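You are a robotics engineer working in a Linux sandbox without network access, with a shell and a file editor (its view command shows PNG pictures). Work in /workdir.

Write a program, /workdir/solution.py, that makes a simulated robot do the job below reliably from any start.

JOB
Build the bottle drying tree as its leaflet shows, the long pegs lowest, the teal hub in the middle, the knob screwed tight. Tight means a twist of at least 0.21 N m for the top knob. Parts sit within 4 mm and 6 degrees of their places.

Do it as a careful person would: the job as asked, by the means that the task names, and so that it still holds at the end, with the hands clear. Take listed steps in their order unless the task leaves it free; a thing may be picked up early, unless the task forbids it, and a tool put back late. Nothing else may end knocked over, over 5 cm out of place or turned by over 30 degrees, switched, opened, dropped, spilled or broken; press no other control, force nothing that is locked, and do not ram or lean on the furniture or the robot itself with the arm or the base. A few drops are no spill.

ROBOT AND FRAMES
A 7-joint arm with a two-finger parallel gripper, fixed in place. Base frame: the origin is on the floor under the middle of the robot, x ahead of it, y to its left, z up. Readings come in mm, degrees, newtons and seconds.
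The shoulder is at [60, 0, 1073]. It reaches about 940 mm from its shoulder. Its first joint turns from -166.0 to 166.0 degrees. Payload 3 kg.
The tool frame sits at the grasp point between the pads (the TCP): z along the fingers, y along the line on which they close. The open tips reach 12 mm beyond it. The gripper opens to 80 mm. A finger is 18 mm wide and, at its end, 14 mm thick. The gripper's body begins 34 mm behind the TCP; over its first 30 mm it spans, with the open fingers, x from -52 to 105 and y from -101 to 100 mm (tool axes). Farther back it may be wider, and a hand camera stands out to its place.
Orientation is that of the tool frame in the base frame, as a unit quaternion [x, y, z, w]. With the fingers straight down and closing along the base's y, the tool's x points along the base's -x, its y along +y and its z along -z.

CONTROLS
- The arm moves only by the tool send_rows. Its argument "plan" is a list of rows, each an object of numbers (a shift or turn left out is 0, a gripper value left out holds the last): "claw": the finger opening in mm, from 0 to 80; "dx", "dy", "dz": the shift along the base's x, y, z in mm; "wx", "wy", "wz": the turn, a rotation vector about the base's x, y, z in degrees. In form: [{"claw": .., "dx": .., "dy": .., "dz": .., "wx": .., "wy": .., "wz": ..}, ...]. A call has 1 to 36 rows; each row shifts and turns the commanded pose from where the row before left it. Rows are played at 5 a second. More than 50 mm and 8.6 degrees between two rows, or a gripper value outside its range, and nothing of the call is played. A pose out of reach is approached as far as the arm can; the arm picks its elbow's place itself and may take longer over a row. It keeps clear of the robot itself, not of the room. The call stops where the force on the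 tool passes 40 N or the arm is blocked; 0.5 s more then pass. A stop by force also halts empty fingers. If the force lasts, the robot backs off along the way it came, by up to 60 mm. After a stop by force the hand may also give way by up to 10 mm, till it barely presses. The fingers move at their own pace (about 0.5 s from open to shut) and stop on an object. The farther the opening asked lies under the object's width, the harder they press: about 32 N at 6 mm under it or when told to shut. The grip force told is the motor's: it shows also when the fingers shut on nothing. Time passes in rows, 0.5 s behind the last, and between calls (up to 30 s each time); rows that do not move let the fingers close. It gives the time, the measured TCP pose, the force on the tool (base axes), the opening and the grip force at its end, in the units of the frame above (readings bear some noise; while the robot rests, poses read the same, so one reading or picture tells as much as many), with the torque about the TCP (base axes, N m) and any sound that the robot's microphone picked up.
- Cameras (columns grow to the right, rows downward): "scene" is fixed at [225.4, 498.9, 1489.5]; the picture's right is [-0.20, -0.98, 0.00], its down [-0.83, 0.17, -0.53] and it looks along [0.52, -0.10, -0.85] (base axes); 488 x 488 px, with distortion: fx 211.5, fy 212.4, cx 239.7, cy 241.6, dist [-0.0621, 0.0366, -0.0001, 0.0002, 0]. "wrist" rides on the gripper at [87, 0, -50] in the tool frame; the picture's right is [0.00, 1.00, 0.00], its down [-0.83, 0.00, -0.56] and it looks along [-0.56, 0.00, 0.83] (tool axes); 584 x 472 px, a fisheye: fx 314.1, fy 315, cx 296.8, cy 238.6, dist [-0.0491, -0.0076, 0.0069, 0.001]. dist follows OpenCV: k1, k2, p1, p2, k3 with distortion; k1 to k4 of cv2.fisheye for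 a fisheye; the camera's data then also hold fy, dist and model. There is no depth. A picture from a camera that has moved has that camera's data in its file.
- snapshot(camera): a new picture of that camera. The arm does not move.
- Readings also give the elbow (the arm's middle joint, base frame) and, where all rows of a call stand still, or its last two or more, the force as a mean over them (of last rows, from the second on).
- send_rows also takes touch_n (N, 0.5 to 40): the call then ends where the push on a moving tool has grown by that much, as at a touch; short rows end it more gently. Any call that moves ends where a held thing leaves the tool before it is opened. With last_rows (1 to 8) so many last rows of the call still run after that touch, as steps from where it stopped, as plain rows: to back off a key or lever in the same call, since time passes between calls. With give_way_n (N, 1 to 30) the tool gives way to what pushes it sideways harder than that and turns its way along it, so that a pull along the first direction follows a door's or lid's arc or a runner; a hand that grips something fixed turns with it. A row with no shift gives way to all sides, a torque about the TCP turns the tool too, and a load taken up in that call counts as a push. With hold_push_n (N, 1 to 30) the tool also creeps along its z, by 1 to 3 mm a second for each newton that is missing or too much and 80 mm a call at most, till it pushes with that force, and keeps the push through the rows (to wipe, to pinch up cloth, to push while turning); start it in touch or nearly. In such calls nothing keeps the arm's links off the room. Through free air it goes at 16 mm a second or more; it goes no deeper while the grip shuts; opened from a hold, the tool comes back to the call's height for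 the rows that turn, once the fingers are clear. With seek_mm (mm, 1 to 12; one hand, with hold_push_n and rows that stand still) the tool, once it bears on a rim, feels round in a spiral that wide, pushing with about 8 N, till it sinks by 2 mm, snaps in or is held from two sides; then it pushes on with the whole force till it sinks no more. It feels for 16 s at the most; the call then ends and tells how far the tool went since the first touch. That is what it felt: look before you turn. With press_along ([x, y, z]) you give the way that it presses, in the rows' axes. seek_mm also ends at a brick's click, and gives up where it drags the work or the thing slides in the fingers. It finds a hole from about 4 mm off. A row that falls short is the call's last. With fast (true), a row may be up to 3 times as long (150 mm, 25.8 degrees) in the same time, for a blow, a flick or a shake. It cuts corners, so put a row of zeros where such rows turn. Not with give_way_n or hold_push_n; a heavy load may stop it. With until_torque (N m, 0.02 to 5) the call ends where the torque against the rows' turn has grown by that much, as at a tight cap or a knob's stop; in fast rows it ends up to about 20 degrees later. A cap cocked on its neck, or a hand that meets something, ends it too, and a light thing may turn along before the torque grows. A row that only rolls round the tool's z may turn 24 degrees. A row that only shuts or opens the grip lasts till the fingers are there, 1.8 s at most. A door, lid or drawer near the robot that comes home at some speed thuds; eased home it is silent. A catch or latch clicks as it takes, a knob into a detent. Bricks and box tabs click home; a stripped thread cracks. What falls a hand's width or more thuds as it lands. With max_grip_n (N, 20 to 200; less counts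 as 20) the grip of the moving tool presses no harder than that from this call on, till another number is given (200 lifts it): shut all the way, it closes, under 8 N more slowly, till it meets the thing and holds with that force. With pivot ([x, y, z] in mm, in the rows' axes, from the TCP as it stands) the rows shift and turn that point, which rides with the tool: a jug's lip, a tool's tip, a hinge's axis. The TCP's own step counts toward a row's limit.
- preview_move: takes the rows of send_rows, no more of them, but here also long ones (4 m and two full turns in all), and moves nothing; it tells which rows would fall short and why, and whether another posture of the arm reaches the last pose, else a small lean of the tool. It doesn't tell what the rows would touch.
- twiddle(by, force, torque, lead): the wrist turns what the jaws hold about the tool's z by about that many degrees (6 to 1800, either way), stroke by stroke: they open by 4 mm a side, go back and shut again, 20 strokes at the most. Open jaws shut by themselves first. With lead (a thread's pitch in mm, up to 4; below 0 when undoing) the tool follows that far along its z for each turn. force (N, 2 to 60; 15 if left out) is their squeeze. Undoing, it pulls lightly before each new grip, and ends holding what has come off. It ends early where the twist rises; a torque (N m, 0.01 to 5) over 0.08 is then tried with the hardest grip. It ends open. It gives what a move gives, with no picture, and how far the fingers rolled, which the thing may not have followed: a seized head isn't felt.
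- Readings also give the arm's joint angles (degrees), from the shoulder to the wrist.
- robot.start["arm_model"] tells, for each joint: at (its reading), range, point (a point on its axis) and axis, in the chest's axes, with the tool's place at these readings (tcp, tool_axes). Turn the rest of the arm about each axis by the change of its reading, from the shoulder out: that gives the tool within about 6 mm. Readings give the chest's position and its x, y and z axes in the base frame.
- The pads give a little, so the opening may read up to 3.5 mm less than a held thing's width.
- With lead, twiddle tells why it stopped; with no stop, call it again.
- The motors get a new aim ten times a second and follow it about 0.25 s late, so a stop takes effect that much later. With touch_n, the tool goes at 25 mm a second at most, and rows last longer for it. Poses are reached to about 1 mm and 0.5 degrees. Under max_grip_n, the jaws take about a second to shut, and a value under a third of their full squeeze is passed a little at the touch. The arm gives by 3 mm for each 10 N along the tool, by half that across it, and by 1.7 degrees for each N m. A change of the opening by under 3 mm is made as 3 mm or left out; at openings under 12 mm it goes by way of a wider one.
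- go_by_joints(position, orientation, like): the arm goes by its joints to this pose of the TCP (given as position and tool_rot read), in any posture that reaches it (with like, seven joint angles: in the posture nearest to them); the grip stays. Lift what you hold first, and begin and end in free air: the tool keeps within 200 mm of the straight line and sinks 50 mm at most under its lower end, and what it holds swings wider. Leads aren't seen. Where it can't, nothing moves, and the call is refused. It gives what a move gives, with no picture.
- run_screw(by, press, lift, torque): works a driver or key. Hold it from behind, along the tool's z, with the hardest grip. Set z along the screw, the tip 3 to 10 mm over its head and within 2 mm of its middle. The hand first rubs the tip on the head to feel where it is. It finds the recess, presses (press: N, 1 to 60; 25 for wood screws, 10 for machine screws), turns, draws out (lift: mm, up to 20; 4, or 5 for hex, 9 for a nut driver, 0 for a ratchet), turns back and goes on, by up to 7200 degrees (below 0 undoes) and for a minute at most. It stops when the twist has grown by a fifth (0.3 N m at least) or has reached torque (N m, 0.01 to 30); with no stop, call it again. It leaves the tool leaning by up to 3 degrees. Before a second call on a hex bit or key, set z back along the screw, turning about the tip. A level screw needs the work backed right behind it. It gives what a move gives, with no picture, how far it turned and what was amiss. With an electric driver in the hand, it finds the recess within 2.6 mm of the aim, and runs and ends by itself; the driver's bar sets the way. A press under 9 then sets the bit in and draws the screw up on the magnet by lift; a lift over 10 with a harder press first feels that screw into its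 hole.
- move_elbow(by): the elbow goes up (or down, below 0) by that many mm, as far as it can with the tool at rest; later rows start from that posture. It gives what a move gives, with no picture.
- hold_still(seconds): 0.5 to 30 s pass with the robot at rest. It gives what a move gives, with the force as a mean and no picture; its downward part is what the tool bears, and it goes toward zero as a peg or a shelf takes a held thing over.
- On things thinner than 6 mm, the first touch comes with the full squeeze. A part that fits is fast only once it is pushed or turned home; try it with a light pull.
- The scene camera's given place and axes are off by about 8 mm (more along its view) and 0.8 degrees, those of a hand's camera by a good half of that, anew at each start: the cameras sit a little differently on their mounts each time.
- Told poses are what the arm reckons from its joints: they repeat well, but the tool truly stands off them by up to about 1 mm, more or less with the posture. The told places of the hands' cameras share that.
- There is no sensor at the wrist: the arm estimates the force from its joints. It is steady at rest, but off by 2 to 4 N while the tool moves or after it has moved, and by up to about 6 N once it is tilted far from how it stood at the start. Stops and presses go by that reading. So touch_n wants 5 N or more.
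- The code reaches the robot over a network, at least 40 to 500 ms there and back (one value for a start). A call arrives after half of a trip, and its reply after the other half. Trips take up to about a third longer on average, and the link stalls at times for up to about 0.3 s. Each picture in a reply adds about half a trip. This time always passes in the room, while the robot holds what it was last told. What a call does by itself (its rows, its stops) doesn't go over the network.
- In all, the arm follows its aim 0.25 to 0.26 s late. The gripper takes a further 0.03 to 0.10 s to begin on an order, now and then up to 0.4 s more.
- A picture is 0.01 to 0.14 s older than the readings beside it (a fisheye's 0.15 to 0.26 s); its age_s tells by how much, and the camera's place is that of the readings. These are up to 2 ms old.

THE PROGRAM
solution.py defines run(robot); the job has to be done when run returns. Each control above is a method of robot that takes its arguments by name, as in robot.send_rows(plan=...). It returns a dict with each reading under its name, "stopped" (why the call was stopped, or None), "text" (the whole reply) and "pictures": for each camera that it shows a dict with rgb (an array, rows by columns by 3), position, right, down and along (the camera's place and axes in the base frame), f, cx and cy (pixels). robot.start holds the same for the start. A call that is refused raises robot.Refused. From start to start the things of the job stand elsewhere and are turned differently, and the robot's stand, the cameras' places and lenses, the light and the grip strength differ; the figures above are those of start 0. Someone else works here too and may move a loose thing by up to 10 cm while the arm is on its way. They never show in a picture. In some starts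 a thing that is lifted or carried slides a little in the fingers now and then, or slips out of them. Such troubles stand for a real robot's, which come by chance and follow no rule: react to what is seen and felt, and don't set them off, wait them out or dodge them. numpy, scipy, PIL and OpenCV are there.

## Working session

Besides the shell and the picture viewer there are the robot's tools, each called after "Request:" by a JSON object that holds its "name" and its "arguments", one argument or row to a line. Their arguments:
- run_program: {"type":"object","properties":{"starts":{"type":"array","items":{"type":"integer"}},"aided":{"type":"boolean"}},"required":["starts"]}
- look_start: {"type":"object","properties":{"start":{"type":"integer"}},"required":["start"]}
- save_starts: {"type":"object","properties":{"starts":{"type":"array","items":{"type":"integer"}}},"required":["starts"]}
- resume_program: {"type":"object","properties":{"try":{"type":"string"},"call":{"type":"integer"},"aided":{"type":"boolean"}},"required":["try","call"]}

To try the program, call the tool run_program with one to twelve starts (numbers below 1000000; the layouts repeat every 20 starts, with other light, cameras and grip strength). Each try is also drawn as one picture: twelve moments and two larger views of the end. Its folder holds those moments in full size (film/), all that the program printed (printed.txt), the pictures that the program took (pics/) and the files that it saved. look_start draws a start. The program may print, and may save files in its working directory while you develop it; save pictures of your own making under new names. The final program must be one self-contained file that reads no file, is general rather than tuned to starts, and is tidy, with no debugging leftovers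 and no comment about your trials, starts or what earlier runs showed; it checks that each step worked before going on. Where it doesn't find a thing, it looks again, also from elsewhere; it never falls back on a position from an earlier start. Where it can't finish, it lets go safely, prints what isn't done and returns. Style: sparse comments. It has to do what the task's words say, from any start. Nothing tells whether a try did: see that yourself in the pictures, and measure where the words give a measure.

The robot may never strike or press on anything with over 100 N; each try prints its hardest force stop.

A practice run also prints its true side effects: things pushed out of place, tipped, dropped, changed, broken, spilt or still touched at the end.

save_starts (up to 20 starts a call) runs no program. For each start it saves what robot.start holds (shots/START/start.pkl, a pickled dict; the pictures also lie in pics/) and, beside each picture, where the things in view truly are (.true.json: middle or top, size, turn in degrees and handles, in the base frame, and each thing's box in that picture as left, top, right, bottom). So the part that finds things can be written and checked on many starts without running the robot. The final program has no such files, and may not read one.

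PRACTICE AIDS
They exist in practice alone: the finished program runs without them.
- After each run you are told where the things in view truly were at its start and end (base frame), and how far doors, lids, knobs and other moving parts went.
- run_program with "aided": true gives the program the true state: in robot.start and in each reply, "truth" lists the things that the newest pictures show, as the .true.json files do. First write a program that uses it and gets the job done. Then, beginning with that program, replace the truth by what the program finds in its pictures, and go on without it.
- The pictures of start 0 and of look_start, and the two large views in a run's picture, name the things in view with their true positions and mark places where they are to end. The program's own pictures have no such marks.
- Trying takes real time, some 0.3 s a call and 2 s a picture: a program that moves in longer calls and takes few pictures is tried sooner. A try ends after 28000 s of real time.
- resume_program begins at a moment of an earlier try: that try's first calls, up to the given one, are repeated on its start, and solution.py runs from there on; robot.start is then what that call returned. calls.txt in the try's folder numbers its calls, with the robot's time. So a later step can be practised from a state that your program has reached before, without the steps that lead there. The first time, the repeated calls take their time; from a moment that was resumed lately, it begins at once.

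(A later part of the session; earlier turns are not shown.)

```bash
cd /workdir && ls && cat src/a_base.py
```

```text
fit.py
geo.py
m1.py
m2.py
m3.py
mv.py
pics
runs
sheet.py
shots
solution.py
src
start0
tab.py
"""Builds the bottle drying tree: hubs onto the post, pegs into their sockets, the knob screwed tight.

Lengths are mm and angles degrees. Poses are 4 x 4 matrices; a part's origin is the middle of its foot
and its z runs along its axis.
"""
import cv2
import numpy as np
from scipy.spatial.transform import Rotation

X, Y, Z = np.eye(3)

BENCH = 762.0
HUB_RADIUS, HUB_HEIGHT, BORE = 18.0, 52.0, 7.5
SOCKET_LEAN, SOCKET_DEPTH, SOCKET_OUTER, SOCKET_INNER = 35.0, 24.0, 9.5, 7.3
SOCKET_MOUTH = np.array([39.25, 0.0, 31.0])
PEG_RADIUS, CAP_RADIUS, CAP_LENGTH = 6.0, 6.5, 14.0
KNOB_RADIUS, KNOB_HEIGHT, THREAD_LEAD = 15.0, 22.0, 1.25
DISH_RADIUS, DISH_HEIGHT, COLLAR, POST, POST_HEIGHT, STUD_TOP = 90.0, 20.0, 22.0, 7.0, 173.0, 190.0
RACK_HEIGHT = 25.0
LENGTH = {"white": HUB_HEIGHT, "teal": HUB_HEIGHT, "long": 125.0, "short": 90.0, "knob": KNOB_HEIGHT, "dish": STUD_TOP}
HUBS, PEGS = ("white", "teal"), ("long", "short")


class Trouble(Exception):
    """A step did not work out."""


# ---------------------------------------------------------------- geometry

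def unit(v):
    v = np.asarray(v, float)
    return v / (np.linalg.norm(v, axis=-1, keepdims=True) + 1e-12)


def norm(v):
    return np.linalg.norm(v, axis=-1)


def turn(vector):
    return Rotation.from_rotvec(np.radians(vector)).as_matrix()


def turn_of(matrix):
    return np.degrees(Rotation.from_matrix(matrix).as_rotvec())


def pose(rot=np.eye(3), at=(0, 0, 0)):
    rot, at = np.asarray(rot, float), np.asarray(at, float)
    out = np.zeros(np.broadcast_shapes(rot.shape[:-2], at.shape[:-1]) + (4, 4))
    out[..., :3, :3], out[..., :3, 3], out[..., 3, 3] = rot, at, 1
    return out


def inverse(t):
    rot = np.swapaxes(t[..., :3, :3], -1, -2)
    return pose(rot, -(rot @ t[..., :3, 3:])[..., 0])


def carry(t, points):
    return points @ np.swapaxes(t[..., :3, :3], -1, -2) + t[..., None, :3, 3]


def shifted(t, by):
    return pose(t[..., :3, :3], t[..., :3, 3] + by)


def spin(angle):
    return pose(turn(np.multiply.outer(angle, Z)))


def angle_between(a, b):
    return np.degrees(np.arccos(np.clip(np.sum(unit(a) * unit(b), -1), -1, 1)))


def heading(v):
    return np.degrees(np.arctan2(v[..., 1], v[..., 0]))


def along(axis, at=(0, 0, 0)):
    axis = unit(axis)
    side = unit(np.cross(Y if abs(axis[1]) < 0.9 else X, axis))
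    return pose(np.column_stack([side, np.cross(axis, side), axis]), at)


def fingers_down(yaw, pitch=0.0):
    """The tool's axes with its camera facing the heading yaw and the fingers tipped that way by pitch."""
    return turn(np.multiply.outer(yaw, Z)) @ turn(np.multiply.outer(180 - np.asarray(pitch, float), Y))


def between(a, b, shares):
    shares = np.asarray(shares, float)[:, None]
    rot = turn(shares * turn_of(b[:3, :3] @ a[:3, :3].T)) @ a[:3, :3]
    return pose(rot, a[:3, 3] + shares * (b[:3, 3] - a[:3, 3]))


def apart(a, b):
    return norm(a[:3, 3] - b[:3, 3]), norm(turn_of(a[:3, :3] @ b[:3, :3].T))


class Kinematics:
    """Joint angles for tool poses, with the elbow kept high."""

    def __init__(self, start):
        model = start["arm_model"]
        chest = pose(np.array(start["chest axes"]).T, start["chest position"])
        self.zero = np.array(model["at"])
        self.low, self.high = np.array(model["range"]).T
        self.points = carry(chest, np.array(model["point"]))
        self.axes = unit(np.array(model["axis"]) @ chest[:3, :3].T)
        self.tool = pose(Rotation.from_quat(start["tool_rot"]).as_matrix(), start["position"])
        self.shoulder = self.points[0]

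    def forward(self, q):
        t, points, axes = pose(at=np.zeros((len(q), 3))), [], []
        for i, (point, axis) in enumerate(zip(self.points, self.axes)):
            points.append(carry(t, point[None])[:, 0])
            axes.append(t[:, :3, :3] @ axis)
            rot = turn(np.outer(q[:, i] - self.zero[i], axis))
            t = t @ pose(rot, point - rot @ point)
        return t @ self.tool, np.stack(points, 1), np.stack(axes, 1)

    def seed(self, tools):
        wrist = tools[:, :3, 3] - 207 * tools[:, :3, 2] - self.shoulder
        q = np.tile([0.0, 10, 0, 115, 0, 55, 0], (len(tools), 1))
        q[:, 0] = heading(wrist)
        facing = self.forward(q)[0]
        relative = Rotation.from_matrix(np.swapaxes(facing[:, :3, :3], 1, 2) @ tools[:, :3, :3]).as_quat()
        roll = np.degrees(2 * np.arctan2(relative[:, 2], relative[:, 3]))
        middle = (self.low[6] + self.high[6]) / 2
        q[:, 6] = (roll - middle + 180) % 360 - 180 + middle
        return q

    def solve(self, tools, q=None, rounds=22):
        """Joint angles, and how many degrees they keep from a limit or an awkward posture (< 0: no good)."""
        q = self.seed(tools) if q is None else np.array(q, float)
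        free = [0, 1, 3, 4, 5, 6]
        for _ in range(rounds):
            now, points, axes = self.forward(q)
            miss = np.c_[tools[:, :3, 3] - now[:, :3, 3],
                         np.radians(turn_of(tools[:, :3, :3] @ np.swapaxes(now[:, :3, :3], 1, 2))) * 300]
            jac = np.concatenate([np.cross(axes, now[:, None, :3, 3] - points), axes * 300], 2)[:, free]
            step = np.linalg.solve(jac @ np.swapaxes(jac, 1, 2) + 150 * np.eye(6), jac @ miss[..., None])[..., 0]
            step = np.degrees(step)
            q[:, free] += step / np.maximum(1, abs(step).max(1, keepdims=True) / 20)
        spare = np.minimum(q - self.low, self.high - q).min(1)
        spare = np.min([spare - 8, q[:, 3] - 42, q[:, 5] - 16, 115 - abs(q[:, 4])], axis=0)
        return q, np.where(norm(miss) < 3, spare, -90.0)
```

```bash
cd /workdir && cat fit.py && cat m1.py m2.py m3.py && cat tab.py && cat sheet.py && diff <(cat src/a_base.py) solution.py
```

```text
import numpy as np, cv2, json
from scipy.spatial.transform import Rotation as Rot
from scipy.optimize import least_squares
from scipy.ndimage import map_coordinates
Z=np.array([0,0,1.])
def unit(v):
    v=np.asarray(v,float);return v/np.linalg.norm(v,axis=-1,keepdims=True)
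def rv(v): return Rot.from_rotvec(np.radians(v)).as_matrix()
class View:
    def __init__(s,c):
        s.c=c;s.rgb=c['rgb'];s.p0=np.array(c['position'],float)
        s.R0=Rot.from_matrix(np.array([c['right'],c['down'],c['along']]).T).as_matrix()
        s.img=cv2.GaussianBlur(s.rgb.astype(np.float32),(0,0),.6);s.set(np.zeros(9))
    def set(s,cal):
        s.p=s.p0+s.R0@cal[:3];s.R=s.R0@rv(cal[3:6]);s.k=cal[6:9] if len(cal)>6 else np.zeros(3)
    def px(s,P):
        q=(P-s.p)@s.R;r=np.hypot(q[...,0],q[...,1])+1e-9;t=np.arctan2(r,q[...,2]);k=s.c['dist'];t2=t*t
        g=t*(1+t2*(k[0]+t2*(k[1]+t2*(k[2]+t2*k[3]))))/r*(1+s.k[0]/100)
        return np.stack([s.c['cx']+s.k[1]+s.c['f']*g*q[...,0],s.c['cy']+s.k[2]+s.c['fy']*g*q[...,1]],-1)
def perp(a):
    b=unit(np.cross(a,Z if abs(a[2])<.95 else [1,0,0]));return b,np.cross(a,b)
def circle(c,a,r,n):
    b,d=perp(a);t=(np.arange(n)[:,None]+.5)*2*np.pi/n
    return c+r*(np.cos(t)*b+np.sin(t)*d),-np.sin(t)*b+np.cos(t)*d
def line(p,q,n):
    t=(np.arange(n)[:,None]+1)/(n+1);return p+t*(q-p),np.tile(unit(q-p),(n,1))
def sides(p,q,r,eye,n):
    a=unit(q-p);e=eye-p;e=e-a*(e@a);d=np.linalg.norm(e);e/=d;c=min(r/d,.99)
    return [line(p+o,q+o,n) for o in (r*(c*e+s*np.sqrt(1-c*c)*np.cross(a,e)) for s in (1,-1))]
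def hidden(P,eye,cyls):
    h=np.zeros(len(P),bool);D=eye-P
    for p,q,r in cyls:
        L=np.linalg.norm(q-p);a=(q-p)/L;o=P-p;oa=o@a;da=D@a;da=np.where(abs(da)<1e-6,1e-6,da)
        op=o-oa[:,None]*a;dp=D-da[:,None]*a
        A=(dp*dp).sum(1)+1e-9;B=(op*dp).sum(1);disc=B*B-A*((op*op).sum(1)-(r-.3)**2);sq=np.sqrt(np.maximum(disc,0))
        t0,t1=(.3-oa)/da,(L-.3-oa)/da
        lo=np.maximum(np.maximum((-B-sq)/A,np.minimum(t0,t1)),0);hi=np.minimum(np.minimum((-B+sq)/A,np.maximum(t0,t1)),1)
        h|=(disc>0)&(hi>lo)
    return h
def edges(v,P,T,reach):
    a=v.px(P);t=unit(v.px(P+.1*T)-a);n=t[:,::-1]*[1,-1]
    s=np.arange(-reach-1,reach+1.01,.25)
    prof=0
    for k in (-1,0,1):
        g=(a[:,None]+n[:,None]*s[None,:,None]+k*t[:,None]).astype(np.float32)
        prof=prof+cv2.remap(v.img,g[...,0],g[...,1],cv2.INTER_CUBIC)/3
    g=np.linalg.norm(prof[:,4:]-prof[:,:-4],axis=2);s=s[2:-2]
    peak=(g[:,1:-1]>=g[:,:-2])&(g[:,1:-1]>g[:,2:])
    i=np.argmax(peak*g[:,1:-1]*np.exp(-.5*(s[1:-1]/reach*1.3)**2),1)+1;j=np.arange(len(P))
    l,m,r=g[j,i-1],g[j,i],g[j,i+1]
    off=s[i]+.25*np.clip(.5*(l-r)/np.minimum(l-2*m+r,-1e-6),-1,1)
    w=np.clip((m-3)/10,0,1)*peak[j,i-1]*(a>3).all(1)*(a<np.array(v.rgb.shape[1::-1])-4).all(1)
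    return a+n*off[:,None],n,w
def stack(parts): return np.vstack([p[0] for p in parts]),np.vstack([p[1] for p in parts])
def load(p):
    c=json.load(open(p+'.json'));c['rgb']=cv2.imread(p+'.png')[:,:,::-1].copy();return View(c)
def draw(v,P,sc=4,half=100,ctr=None,extra=None):
    a=v.px(P);c=np.round(a.mean(0) if ctr is None else ctr).astype(int)
    im=cv2.getRectSubPix(v.rgb[:,:,::-1].copy(),(2*half+1,2*half+1),(float(c[0]),float(c[1])))
    im=cv2.resize((255*(im/255.)**.75).astype('uint8'),None,fx=sc,fy=sc,interpolation=cv2.INTER_CUBIC)
    for q in (a-c+half+.5)*sc-.5: cv2.circle(im,(int(q[0]*16),int(q[1]*16)),16,(0,0,255),-1,cv2.LINE_AA,4)
    return im
def sheet(ims,cols,name='pics/a.png'):
    ims=list(ims)
    while len(ims)%cols: ims.append(ims[0]*0)
    cv2.imwrite(name,np.vstack([np.hstack(ims[i:i+cols]) for i in range(0,len(ims),cols)]))
def solve(x,terms,x0,sig,reaches):
    """terms: (view, param indices, model(x)->(P,T,ok))"""
    x=x.copy()
    for reach in reaches:
        H=np.diag(1/sig**2);L=[]
        for v,idx,model in terms:
            P,T,ok=model(x,True);e,n,w=edges(v,P,T,reach);w=w*ok;a=v.px(P);r=((a-e)*n).sum(1);J=np.zeros((len(P),len(x)))
            for i in idx:
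                y=x.copy();y[i]+=.01;P2=model(y,False)[0];J[:,i]=((v.px(P2)-a)*n).sum(1)/.01
            L.append((J,r,w))
        J,r,w=np.vstack([l[0] for l in L]),np.concatenate([l[1] for l in L]),np.concatenate([l[2] for l in L]);d=np.zeros(len(x))
        for c in (reach/2,reach/3,reach/4,reach/4):
            W=w/(1+((r+J@d)/max(c,.4))**2)
            d=np.linalg.solve(H+J.T@(J*W[:,None]),-J.T@(W*r)-H@(x-x0))
        x+=d
    return x,np.median(abs(r+J@d)[w>.5]),np.sqrt(np.diag(np.linalg.inv(H+J.T@(J*W[:,None]))))
from fit import *
np.set_printoptions(suppress=True,precision=2,linewidth=150)
def hub(pose,g,eye,teal):
    R,b,tilt,mr,mz,ro,ri=g
    o=np.array(pose[:3]);M=rv([0,0,pose[3]]);top=o+52*Z
    parts=[circle(top,Z,R,48)]+sides(o,top,R,eye,12);cy=[(o,top,R)]
    cs=[top+M@[b*x,b*y,0] for x,y in ((1,1),(-1,1),(-1,-1),(1,-1))]
    parts+=[line(cs[i],cs[i-1],6) for i in range(4)]
    for k in range(4):
        e=rv([0,0,pose[3]+90*k+45*teal])[:,0];a=e*np.sin(np.radians(tilt))+Z*np.cos(np.radians(tilt));m=o+e*mr+mz*Z
        parts+=[circle(m,a,ro,20),circle(m,a,ri,16)]+sides(m-24*a,m,ro,eye,8);cy.append((m-26*a,m,ro))
    P,T=stack(parts);return P,T,cy
obs=[(n,0) for n in (3,6,8,11,13,15)]+[(n,1) for n in (19,21,24,26,28)]+[(72,2),(75,2)]
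V=[load(f'runs/004_start3/pics/{n:03d}_wrist') for n,_ in obs]
x=np.r_[np.zeros(9),17,7.2,40,40,29,9,6.5,244,421,762,-45,306,333,762,-138,346,537,762,-45,np.zeros(3*len(V))]
def model(x,i):
    v=V[i];v.set(x[:9]);v.p=v.p+x[28+3*i:31+3*i];k=obs[i][1];return hub(x[16+4*k:20+4*k],x[9:16],v.p,k==1)
for it,reach in enumerate([12,12,8,6,4,3,2,2,2]):
    E=[]
    for i,v in enumerate(V):
        P,T,cy=model(x,i);ok=~hidden(P,v.p,cy)
        if it<3: ok[48:72]=False;ok[96:]=False
        e,n,w=edges(v,P,T,reach);E.append((e,n,w*ok))
    def res(x):
        r=[((V[i].px(model(x,i)[0])-e)*n).sum(1)*w for i,(e,n,w) in enumerate(E)]
        return np.r_[np.concatenate(r),x[:3]/10,x[3:6],x[6:9]*[2,1,1]*(30 if it<5 else 1),x[28:]*(3 if it<4 else 1),(x[9:16]-[17,7.2,40,40,29,9,6.5])*(3 if it<4 else .01)]
    s=least_squares(res,x,loss='cauchy',f_scale=max(reach/4,.5),max_nfev=6);x=s.x
    print(reach,s.cost,x[:9],x[9:16],x[16:28])
print(x[28:].reshape(-1,3))
ims=[]
for i,v in enumerate(V):
    P,T,cy=model(x,i);ims.append(draw(v,P[~hidden(P,v.p,cy)],3))
sheet([ims[i] for i in (0,1,2,5,6,10)],3)
from fit import *
import pickle,sys
np.set_printoptions(suppress=True,precision=2,linewidth=150)
exec(open('m1.py').read().split('obs=')[0])
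LOG=pickle.load(open('runs/006_start3/log.pkl','rb'))
for mode in ('cam','tcp'):
  for fs in (1e-3,2):
    V=[]
    for tag,r,c in LOG:
        if tag!='hub':continue
        v=View(c)
        if mode=='tcp':
            Rt=v.R0@Rot.from_euler('ZXY',[90,-34.2,0],degrees=True).as_matrix().T
            v.p0=np.array(r['position'])+Rt@[86.3,0,-51.1]
        V.append(v)
    x=np.r_[1.3,1.8,-1,-.15,.44,.27,0,0,0,17.5,7.3,35,38.4,31.4,9.2,7.15,243.4,419.3,762,-45,np.zeros(3*len(V))]
    sig=np.r_[5,5,5,1,1,1,fs,fs,fs,np.ones(7)*3,5,5,5,5,np.ones(3*len(V))*.3]
    def mk(i):
        def m(x,vis):
            v=V[i];v.set(x[:9]);v.p=v.p+x[20+3*i:23+3*i];P,T,cy=hub(x[16:20],x[9:16],v.p,0)
            return P,T,(~hidden(P,v.p,cy) if vis else None)
        return V[i],list(range(23-3))+[20+3*i,21+3*i,22+3*i],m
    x,e,sd=solve(x,[mk(i) for i in range(len(V))],x,sig,[4,3,3,2,2,2,1.5,1.5])
    print(mode,e,x[:9],x[9:16],x[16:20]);print('   sd',sd[:20]);print(x[20:].reshape(-1,3).T)
from fit import *
import pickle,sys
np.set_printoptions(suppress=True,precision=2,linewidth=150)
LOG=pickle.load(open('runs/006_start3/log.pkl','rb'))
def post(pose,g,eye):
    h,z1,h2,z2,rs,z3,rt,z4,rc,zc,ro,ri,zr=g
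    o=np.array([pose[0],pose[1],762]);M=rv([0,0,pose[2]]);parts=[];ok=[]
    sq=((1,1),(-1,1),(-1,-1),(1,-1))
    C=lambda h,z:[o+M@[h*x,h*y,z] for x,y in sq]
    c0,c1,c2=C(h,25),C(h,z1),C(h2,z2)
    for i in range(4):
        n1=M@np.r_[np.add(sq[i],sq[i-1])/2,0];n2=M@np.r_[np.add(sq[i],sq[(i+1)%4])/2,0]
        f1,f2=(eye-c1[i])@n1>0,(eye-c1[i])@n2>0
        parts+=[line(c0[i],c1[i],20),line(c1[i],c1[i-1],6),line(c2[i],c2[i-1],5)];ok+=[f1 or f2]*20+[f1 or (eye-c1[i])@(n1+Z*.5)>0]*6+[True]*5
    parts+=sides(o+z2*Z,o+z3*Z,rs,eye,6)+[circle(o+z4*Z,Z,rt,16),circle(o+zc*Z,Z,rc,30),circle(o+zr*Z,Z,ro,60),circle(o+zr*Z,Z,ri,60)]
    P,T=stack(parts);ok=np.r_[ok,np.ones(len(P)-len(ok),bool)]
    return P,T,ok,[(o,o+z1*Z,h),(o,o+z3*Z,rs)]
V=[View(c) for tag,r,c in LOG if tag!='hub']
x=np.r_[1.45,2.5,-3.4,-.17,.44,.08,0,0,0, 7,170,5.5,174,4,189,3.2,190,18,14,85,81,14, 455.5,398.5,-45,np.zeros(3*len(V))]
sig=np.r_[.3,.3,.5,.1,.1,.1,1e-3,1e-3,1e-3,np.ones(13)*3,5,5,5,np.ones(3*len(V))*.3]
def mk(i):
    def m(x,vis):
        v=V[i];v.set(x[:9]);v.p=v.p+x[25+3*i:28+3*i];P,T,ok,cy=post(x[22:25],x[9:22],v.p)
        return P,T,(ok&~hidden(P,v.p,cy) if vis else None)
    return V[i],list(range(25))+[25+3*i,26+3*i,27+3*i],m
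terms=[mk(i) for i in range(len(V))]
if len(sys.argv)>1: x[9:22]=eval(sys.argv[1])
x,e,sd=solve(x,terms,x,sig,[5,4,3,3,2,2,2,1.5,1.5])
print(e,x[:9],x[9:22],x[22:25]);print('   sd',sd[:25]);print(x[25:].reshape(-1,3).T)
ims=[]
for i in (0,1,2,5,6,7):
    v,_,m=terms[i];P,T,ok=m(x,True);ims.append(draw(v,P[ok],6,40,v.px(np.r_[x[22:24],938])))
for i in (8,9):
    v,_,m=terms[i];P,T,ok=m(x,True);ims.append(cv2.resize(draw(v,P[ok],2,140,v.px(np.r_[x[22:24],780])),(486,486)))
sheet(ims,4)
import json,pickle,numpy as np
for i in range(20):
    d=pickle.load(open(f'shots/{i}/start.pkl','rb'))
    T={}
    for cam in ['scene','wrist']:
        for t in json.load(open(f'shots/{i}/pics/000_{cam}.true.json'))['things']:
            T[(t['name'],tuple(t['centre']))]=t
    print('==',i,d['position'],d['tool_rot'],d['chest position'],d['arm_model']['point'][0], d['pictures']['scene']['position'], 'wf',d['pictures']['wrist']['f'],d['pictures']['wrist']['cx'],d['pictures']['wrist']['cy'])
    for n in sorted(set(k[0] for k in T)):
        L=[t for k,t in T.items() if k[0]==n]
        if 'hub' in n or 'knob' in n:
            print('  ',n,[(t['centre'],t['size'][0],t['yaw']) for t in L])
        else:
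            print('  ',n,len(L),np.mean([t['centre'] for t in L],0).round(0),L[0]['size'],set(t['yaw'] for t in L))
import cv2,glob,sys,numpy as np
run=sys.argv[1];a,b=int(sys.argv[2]),int(sys.argv[3]);cols=int(sys.argv[4]) if len(sys.argv)>4 else 3
crop=[int(x) for x in sys.argv[5].split(',')] if len(sys.argv)>5 else None
sc=float(sys.argv[6]) if len(sys.argv)>6 else 1
d=glob.glob(f'runs/{run}*')[0]
f=sorted(glob.glob(d+'/pics/*wrist.png'),key=lambda s:int(s.split('/')[-1].split('_')[0]))[a:b]
ims=[]
for x in f:
    im=cv2.imread(x)
    if crop: im=im[crop[1]:crop[3],crop[0]:crop[2]]
    im=cv2.resize(im,None,fx=sc,fy=sc,interpolation=cv2.INTER_CUBIC)
    cv2.putText(im,x.split('/')[-1].split('_')[0],(3,16),0,.55,(0,255,255),2);ims.append(im)
while len(ims)%cols: ims.append(ims[0]*0)
cv2.imwrite('pics/a.png',np.vstack([np.hstack(ims[i:i+cols]) for i in range(0,len(ims),cols)]))
147a148,167
> import pickle,time
> def run(robot):
>     K=Kinematics(robot.start);LOG=[]
>     CAM=pose(Rotation.from_euler('ZXY',[90,-34.2,0],degrees=True).as_matrix(),[86.3,0,-51.1])
>     def look(t,dist,yaw,pitch):
>         R=fingers_down(yaw,pitch);T=pose(R,t-R@CAM[:3,2]*dist-R@CAM[:3,3]);t0=time.time()
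>         q,sp=K.solve(T[None])
>         r=robot.go_by_joints(position=T[:3,3].tolist(),orientation=Rotation.from_matrix(R).as_quat().tolist(),like=q[0].tolist())
>         r2=robot.send_rows(plan=[{'dx':0}]*2)
>         s=robot.snapshot(camera='wrist');LOG.append(({k:v for k,v in r2.items() if k!='pictures'},s['pictures']['wrist'],s['truth']))
>         if len(LOG)<3:print(q[0].round(),sp.round(),r['joint angles'],(r['position']-T[:3,3]).round(1),(r2['position']-T[:3,3]).round(1),r['time_s'],r2['time_s'],round(time.time()-t0,1))
>         return s['truth']
>     c=robot.start['pictures']['scene'];p=c['position']+c['along']*(762-c['position'][2])/c['along'][2]
>     d=unit((p-K.shoulder)*[1,1,0]);t=K.shoulder*[1,1,0]+d*600+762*Z
>     T=look(t,400,heading(d),0)
>     T=[t for t in robot.snapshot(camera='scene')['truth']+T if t['name']=='long peg'];T={tuple(t['centre']) for t in T}
>     D=np.mean(list(T),0)*[1,1,0]+[237,-169,762];v=unit([1,1,0]);u=unit([1,-1,0])
>     for s in (-210,0,210): look(D-70*v+s*u,360,45,-10)
>     for yaw,pitch,z,dist in [(45,-25,190,150),(-15,0,150,170),(105,0,150,170),(45,18,110,220),(150,0,150,170)]: look(D+z*Z,dist,yaw,pitch)
>     pickle.dump((robot.start,LOG),open('log.pkl','wb'))
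```

View /workdir/start0/pics/000_scene.png

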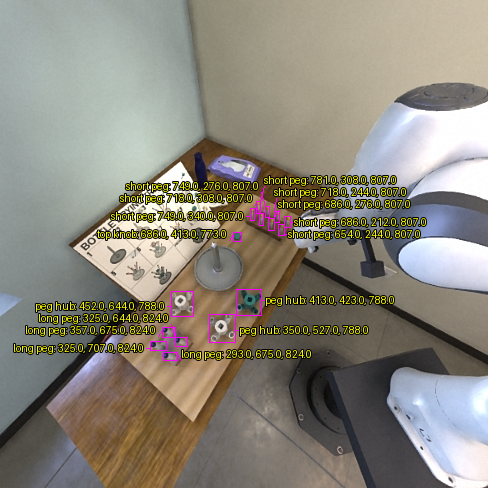

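```bash
cd /workdir && python3 tab.py | cut -c1-260; ls runs runs/011*/pics; python3 sheet.py 011_start0 0 6 3
```

```text
== 0 [412.2, 251.5, 1106.5] [0.0, 1.0, 0.0, -0.001] [0.1, -0.0, 1073.0] [60.0, 0.0, 0.0] [ 225.4  498.9 1489.5] wf 314.1 296.8 238.6
   long peg 4 [325. 675. 824.] [13.0, 13.0, 125.0] {-45.0}
   peg hub [([452.0, 644.0, 788.0], 94.0, -45.0), ([413.0, 423.0, 788.0], 73.0, -26.0), ([350.0, 527.0, 788.0], 94.0, -45.0)]
   short peg 8 [718. 276. 807.] [13.0, 13.0, 90.0] {-45.0}
   top knob [([686.0, 413.0, 773.0], 32.0, -54.0)]
== 1 [408.6, 56.7, 1029.5] [0.0, 1.0, 0.0, 0.0] [-0.0, 0.1, 1072.9] [60.0, 0.0, 0.0] [ 220.1  497.8 1488.2] wf 314.1 296.8 238.6
   long peg 4 [184. 746. 824.] [13.0, 13.0, 125.0] {-45.0}
   peg hub [([311.0, 714.0, 788.0], 94.0, -45.0), ([446.0, 349.0, 788.0], 73.0, -60.0), ([209.0, 598.0, 788.0], 94.0, -45.0)]
   short peg 8 [576. 346. 807.] [13.0, 13.0, 90.0] {-45.0}
   top knob [([544.0, 515.0, 773.0], 32.0, 165.0)]
== 2 [160.9, 404.6, 1047.4] [0.0, 1.0, 0.001, 0.0] [0.1, 0.0, 1073.2] [60.0, 0.0, 0.0] [ 397.6  646.  1489. ] wf 314.1 296.8 238.6
   long peg 4 [184. 675. 824.] [13.0, 13.0, 125.0] {-45.0}
   peg hub [([311.0, 644.0, 788.0], 94.0, -45.0), ([322.0, 359.0, 788.0], 73.0, -140.0), ([208.0, 527.0, 788.0], 94.0, -45.0)]
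   short peg 8 [576. 276. 807.] [13.0, 13.0, 90.0] {-45.0}
   top knob [([528.0, 441.0, 773.0], 32.0, 37.0)]
== 3 [429.3, 345.3, 1057.9] [0.002, 1.0, 0.001, -0.002] [-0.3, -0.0, 1073.1] [60.0, 0.0, 0.0] [  57.1  499.5 1330.7] wf 314.1 296.8 238.6
   long peg 4 [219. 569. 824.] [13.0, 13.0, 125.0] {-45.0}
   peg hub [([346.0, 537.0, 788.0], 94.0, -45.0), ([306.0, 333.0, 788.0], 73.0, -138.0), ([244.0, 421.0, 788.0], 94.0, -45.0)]
   short peg 8 [612. 170. 807.] [13.0, 13.0, 90.0] {-45.0}
   top knob [([576.0, 293.0, 773.0], 32.0, -45.0)]
== 4 [434.4, 228.2, 1104.3] [-0.001, 1.0, 0.0, 0.0] [0.0, 0.0, 1072.9] [60.0, 0.0, 0.0] [  55.3  499.3 1489.3] wf 314.1 296.8 238.6
   long peg 4 [254. 605. 824.] [13.0, 13.0, 125.0] {-45.0}
   peg hub [([382.0, 573.0, 788.0], 94.0, -45.0), ([577.0, 84.0, 788.0], 73.0, -133.0), ([279.0, 456.0, 788.0], 94.0, -45.0)]
   short peg 8 [647. 205. 807.] [13.0, 13.0, 90.0] {-45.0}
   top knob [([648.0, 362.0, 773.0], 32.0, 63.0)]
== 5 [201.6, 403.3, 1013.6] [-0.001, 1.0, -0.001, 0.0] [0.0, -0.3, 1072.8] [60.0, 0.0, 0.0] [ 397.3  645.3 1329.4] wf 314.1 296.8 238.6
   long peg 4 [113. 675. 824.] [13.0, 13.0, 125.0] {-45.0}
   peg hub [([240.0, 644.0, 788.0], 94.0, -45.0), ([278.0, 345.0, 788.0], 73.0, -130.0), ([138.0, 527.0, 788.0], 94.0, -45.0)]
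   short peg 8 [505. 276. 807.] [13.0, 13.0, 90.0] {-45.0}
   top knob [([470.0, 400.0, 773.0], 32.0, -45.0)]
== 6 [460.3, 303.0, 1102.9] [-0.001, 1.0, 0.0, 0.001] [0.0, -0.2, 1072.9] [60.0, 0.0, 0.0] [ 222.1  498.  1488.4] wf 314.1 296.8 238.6
   long peg 4 [219. 781. 824.] [13.0, 13.0, 125.0] {-45.0}
   peg hub [([346.0, 750.0, 788.0], 94.0, -45.0), ([483.0, 291.0, 788.0], 73.0, -133.0), ([244.0, 633.0, 788.0], 94.0, -45.0)]
   short peg 8 [612. 382. 807.] [13.0, 13.0, 90.0] {-45.0}
   top knob [([606.0, 547.0, 773.0], 32.0, 48.0)]
== 7 [296.0, 446.4, 1117.0] [0.0, 1.0, 0.0, 0.0] [0.2, -0.0, 1073.0] [60.0, 0.0, 0.0] [ 399.   647.  1488.4] wf 314.1 296.8 238.6
   long peg 4 [113. 605. 824.] [13.0, 13.0, 125.0] {-45.0}
   peg hub [([261.0, 585.0, 788.0], 94.0, 58.0), ([287.0, 231.0, 788.0], 73.0, 54.0), ([138.0, 456.0, 788.0], 94.0, -45.0)]
   short peg 8 [506. 205. 807.] [13.0, 13.0, 90.0] {-45.0}
   top knob [([470.0, 329.0, 773.0], 32.0, -45.0)]
== 8 [205.1, 438.7, 1036.9] [-0.001, 1.0, 0.0, 0.0] [-0.0, 0.1, 1073.0] [60.0, 0.0, 0.0] [ 223.9  500.8 1328.7] wf 314.1 296.8 238.6
   long peg 4 [290. 640. 824.] [13.0, 13.0, 125.0] {-45.0}
   peg hub [([444.0, 624.0, 788.0], 94.0, -59.0), ([618.0, 341.0, 788.0], 73.0, -86.0), ([314.0, 492.0, 788.0], 94.0, -45.0)]
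   short peg 8 [682. 241. 807.] [13.0, 13.0, 90.0] {-45.0}
   top knob [([676.0, 398.0, 773.0], 32.0, 126.0)]
== 9 [177.3, 350.4, 1012.3] [0.0, 1.0, 0.0, 0.0] [0.0, -0.1, 1073.1] [60.0, 0.0, 0.0] [  55.2  648.6 1329.4] wf 314.1 296.8 238.6
   long peg 4 [184. 605. 824.] [13.0, 13.0, 125.0] {-45.0}
   peg hub [([311.0, 573.0, 788.0], 94.0, -45.0), ([459.0, 235.0, 788.0], 73.0, -115.0), ([209.0, 456.0, 788.0], 94.0, -45.0)]
   short peg 8 [576. 205. 807.] [13.0, 13.0, 90.0] {-45.0}
   top knob [([541.0, 329.0, 773.0], 32.0, -45.0)]
== 10 [449.4, -55.4, 1068.7] [0.0, 1.0, 0.001, 0.0] [0.1, -0.2, 1073.0] [60.0, 0.0, 0.0] [  55.7  497.  1490.2] wf 314.1 296.8 238.6
   long peg 4 [325. 605. 824.] [13.0, 13.0, 125.0] {-45.0}
   peg hub [([452.0, 573.0, 788.0], 94.0, -45.0), ([463.0, 271.0, 788.0], 73.0, -12.0), ([350.0, 456.0, 788.0], 94.0, -45.0)]
   short peg 8 [718. 205. 807.] [13.0, 13.0, 90.0] {-45.0}
   top knob [([713.0, 345.0, 773.0], 32.0, 10.0)]
== 11 [391.6, 123.1, 1042.2] [0.0, 1.0, 0.0, 0.0] [0.2, 0.2, 1072.9] [60.0, 0.0, 0.0] [  56.1  498.8 1490. ] wf 314.1 296.8 238.6
   long peg 4 [361. 640. 824.] [13.0, 13.0, 125.0] {-45.0}
   peg hub [([488.0, 608.0, 788.0], 94.0, -45.0), ([684.0, 302.0, 788.0], 73.0, -51.0), ([354.0, 445.0, 788.0], 94.0, 99.0)]
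   short peg 8 [753. 240. 807.] [13.0, 13.0, 90.0] {-45.0}
   top knob [([741.0, 400.0, 773.0], 32.0, 27.0)]
== 12 [137.3, 482.9, 1011.2] [0.0, 1.0, 0.001, 0.0] [-0.0, -0.2, 1073.0] [60.0, 0.0, 0.0] [ 221.8  501.9 1488.3] wf 314.1 296.8 238.6
   long peg 4 [254. 675. 824.] [13.0, 13.0, 125.0] {-45.0}
   peg hub [([382.0, 644.0, 788.0], 94.0, -45.0), ([444.0, 275.0, 788.0], 73.0, -33.0), ([253.0, 474.0, 788.0], 94.0, -154.0)]
   short peg 8 [647. 276. 807.] [13.0, 13.0, 90.0] {-45.0}
   top knob [([632.0, 437.0, 773.0], 32.0, -42.0)]
== 13 [410.9, 370.7, 1041.4] [0.0, 1.0, 0.0, 0.001] [0.0, 0.0, 1073.1] [60.0, 0.0, 0.0] [ 398.8  645.7 1329. ] wf 314.1 296.8 238.6
   long peg 4 [184. 675. 824.] [13.0, 13.0, 125.0] {-45.0}
   peg hub [([311.0, 643.0, 788.0], 94.0, -45.0), ([451.0, 209.0, 788.0], 73.0, -150.0), ([209.0, 527.0, 788.0], 94.0, -45.0)]
   short peg 8 [576. 276. 807.] [13.0, 13.0, 90.0] {-45.0}
   top knob [([532.0, 435.0, 773.0], 32.0, -119.0)]
== 14 [172.3, 420.3, 1043.8] [-0.001, 1.0, 0.0, 0.0] [-0.0, 0.1, 1073.0] [60.0, 0.0, 0.0] [ 398.6  644.8 1329.4] wf 314.1 296.8 238.6
   long peg 4 [184. 605. 824.] [13.0, 13.0, 125.0] {-45.0}
   peg hub [([311.0, 573.0, 788.0], 94.0, -45.0), ([352.0, 246.0, 788.0], 73.0, 5.0), ([208.0, 456.0, 788.0], 94.0, -45.0)]
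   short peg 8 [576. 205. 807.] [13.0, 13.0, 90.0] {-45.0}
   top knob [([587.0, 382.0, 773.0], 32.0, 6.0)]
== 15 [408.3, 51.8, 1076.6] [0.0, 1.0, 0.0, 0.0] [0.1, 0.0, 1072.9] [60.0, 0.0, 0.0] [ 222.8  497.  1488.8] wf 314.1 296.8 238.6
   long peg 4 [254. 746. 824.] [13.0, 13.0, 125.0] {-45.0}
   peg hub [([382.0, 714.0, 788.0], 94.0, -45.0), ([479.0, 320.0, 788.0], 73.0, -91.0), ([251.0, 538.0, 788.0], 94.0, 81.0)]
   short peg 8 [647. 347. 807.] [13.0, 13.0, 90.0] {-45.0}
   top knob [([652.0, 499.0, 773.0], 32.0, -71.0)]
== 16 [401.7, 273.0, 1079.0] [-0.001, 1.0, 0.0, 0.0] [0.1, -0.1, 1073.0] [60.0, 0.0, 0.0] [  55.   645.7 1490.3] wf 314.1 296.8 238.6
   long peg 4 [254. 675. 824.] [13.0, 13.0, 125.0] {-45.0}
   peg hub [([382.0, 644.0, 788.0], 94.0, -45.0), ([482.0, 260.0, 788.0], 73.0, -108.0), ([279.0, 527.0, 788.0], 94.0, -45.0)]
   short peg 8 [647. 276. 807.] [13.0, 13.0, 90.0] {-45.0}
   top knob [([625.0, 400.0, 773.0], 32.0, 87.0)]
== 17 [382.7, 97.4, 1100.3] [-0.001, 1.0, 0.001, 0.0] [0.0, 0.0, 1073.0] [60.0, 0.0, 0.0] [  56.4  646.  1331.2] wf 314.1 296.8 238.6
   long peg 4 [290. 640. 824.] [13.0, 13.0, 125.0] {-45.0}
   peg hub [([417.0, 608.0, 788.0], 94.0, -45.0), ([466.0, 321.0, 788.0], 73.0, 150.0), ([300.0, 458.0, 788.0], 94.0, 169.0)]
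   short peg 8 [682. 241. 807.] [13.0, 13.0, 90.0] {-45.0}
   top knob [([680.0, 432.0, 773.0], 32.0, 67.0)]
== 18 [478.6, 80.3, 1089.6] [0.0, 1.0, 0.0, 0.001] [0.0, 0.1, 1073.0] [60.0, 0.0, 0.0] [  57.   498.9 1330.7] wf 314.1 296.8 238.6
   long peg 4 [219. 711. 824.] [13.0, 13.0, 125.0] {-45.0}
   peg hub [([346.0, 679.0, 788.0], 94.0, -45.0), ([665.0, 207.0, 788.0], 73.0, -116.0), ([222.0, 511.0, 788.0], 94.0, 142.0)]
   short peg 8 [612. 311. 807.] [13.0, 13.0, 90.0] {-45.0}
   top knob [([618.0, 491.0, 773.0], 32.0, -31.0)]
== 19 [467.8, 128.2, 1022.1] [0.0, 1.0, 0.0, 0.0] [-0.0, 0.1, 1073.0] [60.0, 0.0, 0.0] [ 398.7  644.8 1489.3] wf 314.1 296.8 238.6
   long peg 4 [148. 569. 824.] [13.0, 13.0, 125.0] {-45.0}
   peg hub [([276.0, 537.0, 788.0], 94.0, -45.0), ([357.0, 153.0, 788.0], 73.0, -33.0), ([173.0, 421.0, 788.0], 94.0, -45.0)]
   short peg 8 [541. 170. 807.] [13.0, 13.0, 90.0] {-45.0}
   top knob [([504.0, 309.0, 773.0], 32.0, -35.0)]
runs:
002_start1
003_start3
004_start3
005_start3
006_start3
007_start3
008_start3
009_start3
010_start3
011_start0
011_start1

runs/011_start0/pics:
000_scene.json
000_scene.png
000_wrist.json
000_wrist.png
003_wrist.json
003_wrist.png
004_scene.json
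004_scene.png
007_wrist.json
007_wrist.png
011_wrist.json
011_wrist.png
015_wrist.json
015_wrist.png

runs/011_start1/pics:
000_scene.json
000_scene.png
000_wrist.json
000_wrist.png
003_wrist.json
003_wrist.png
004_scene.json
004_scene.png
007_wrist.json
007_wrist.png
011_wrist.json
011_wrist.png
015_wrist.json
015_wrist.png
```

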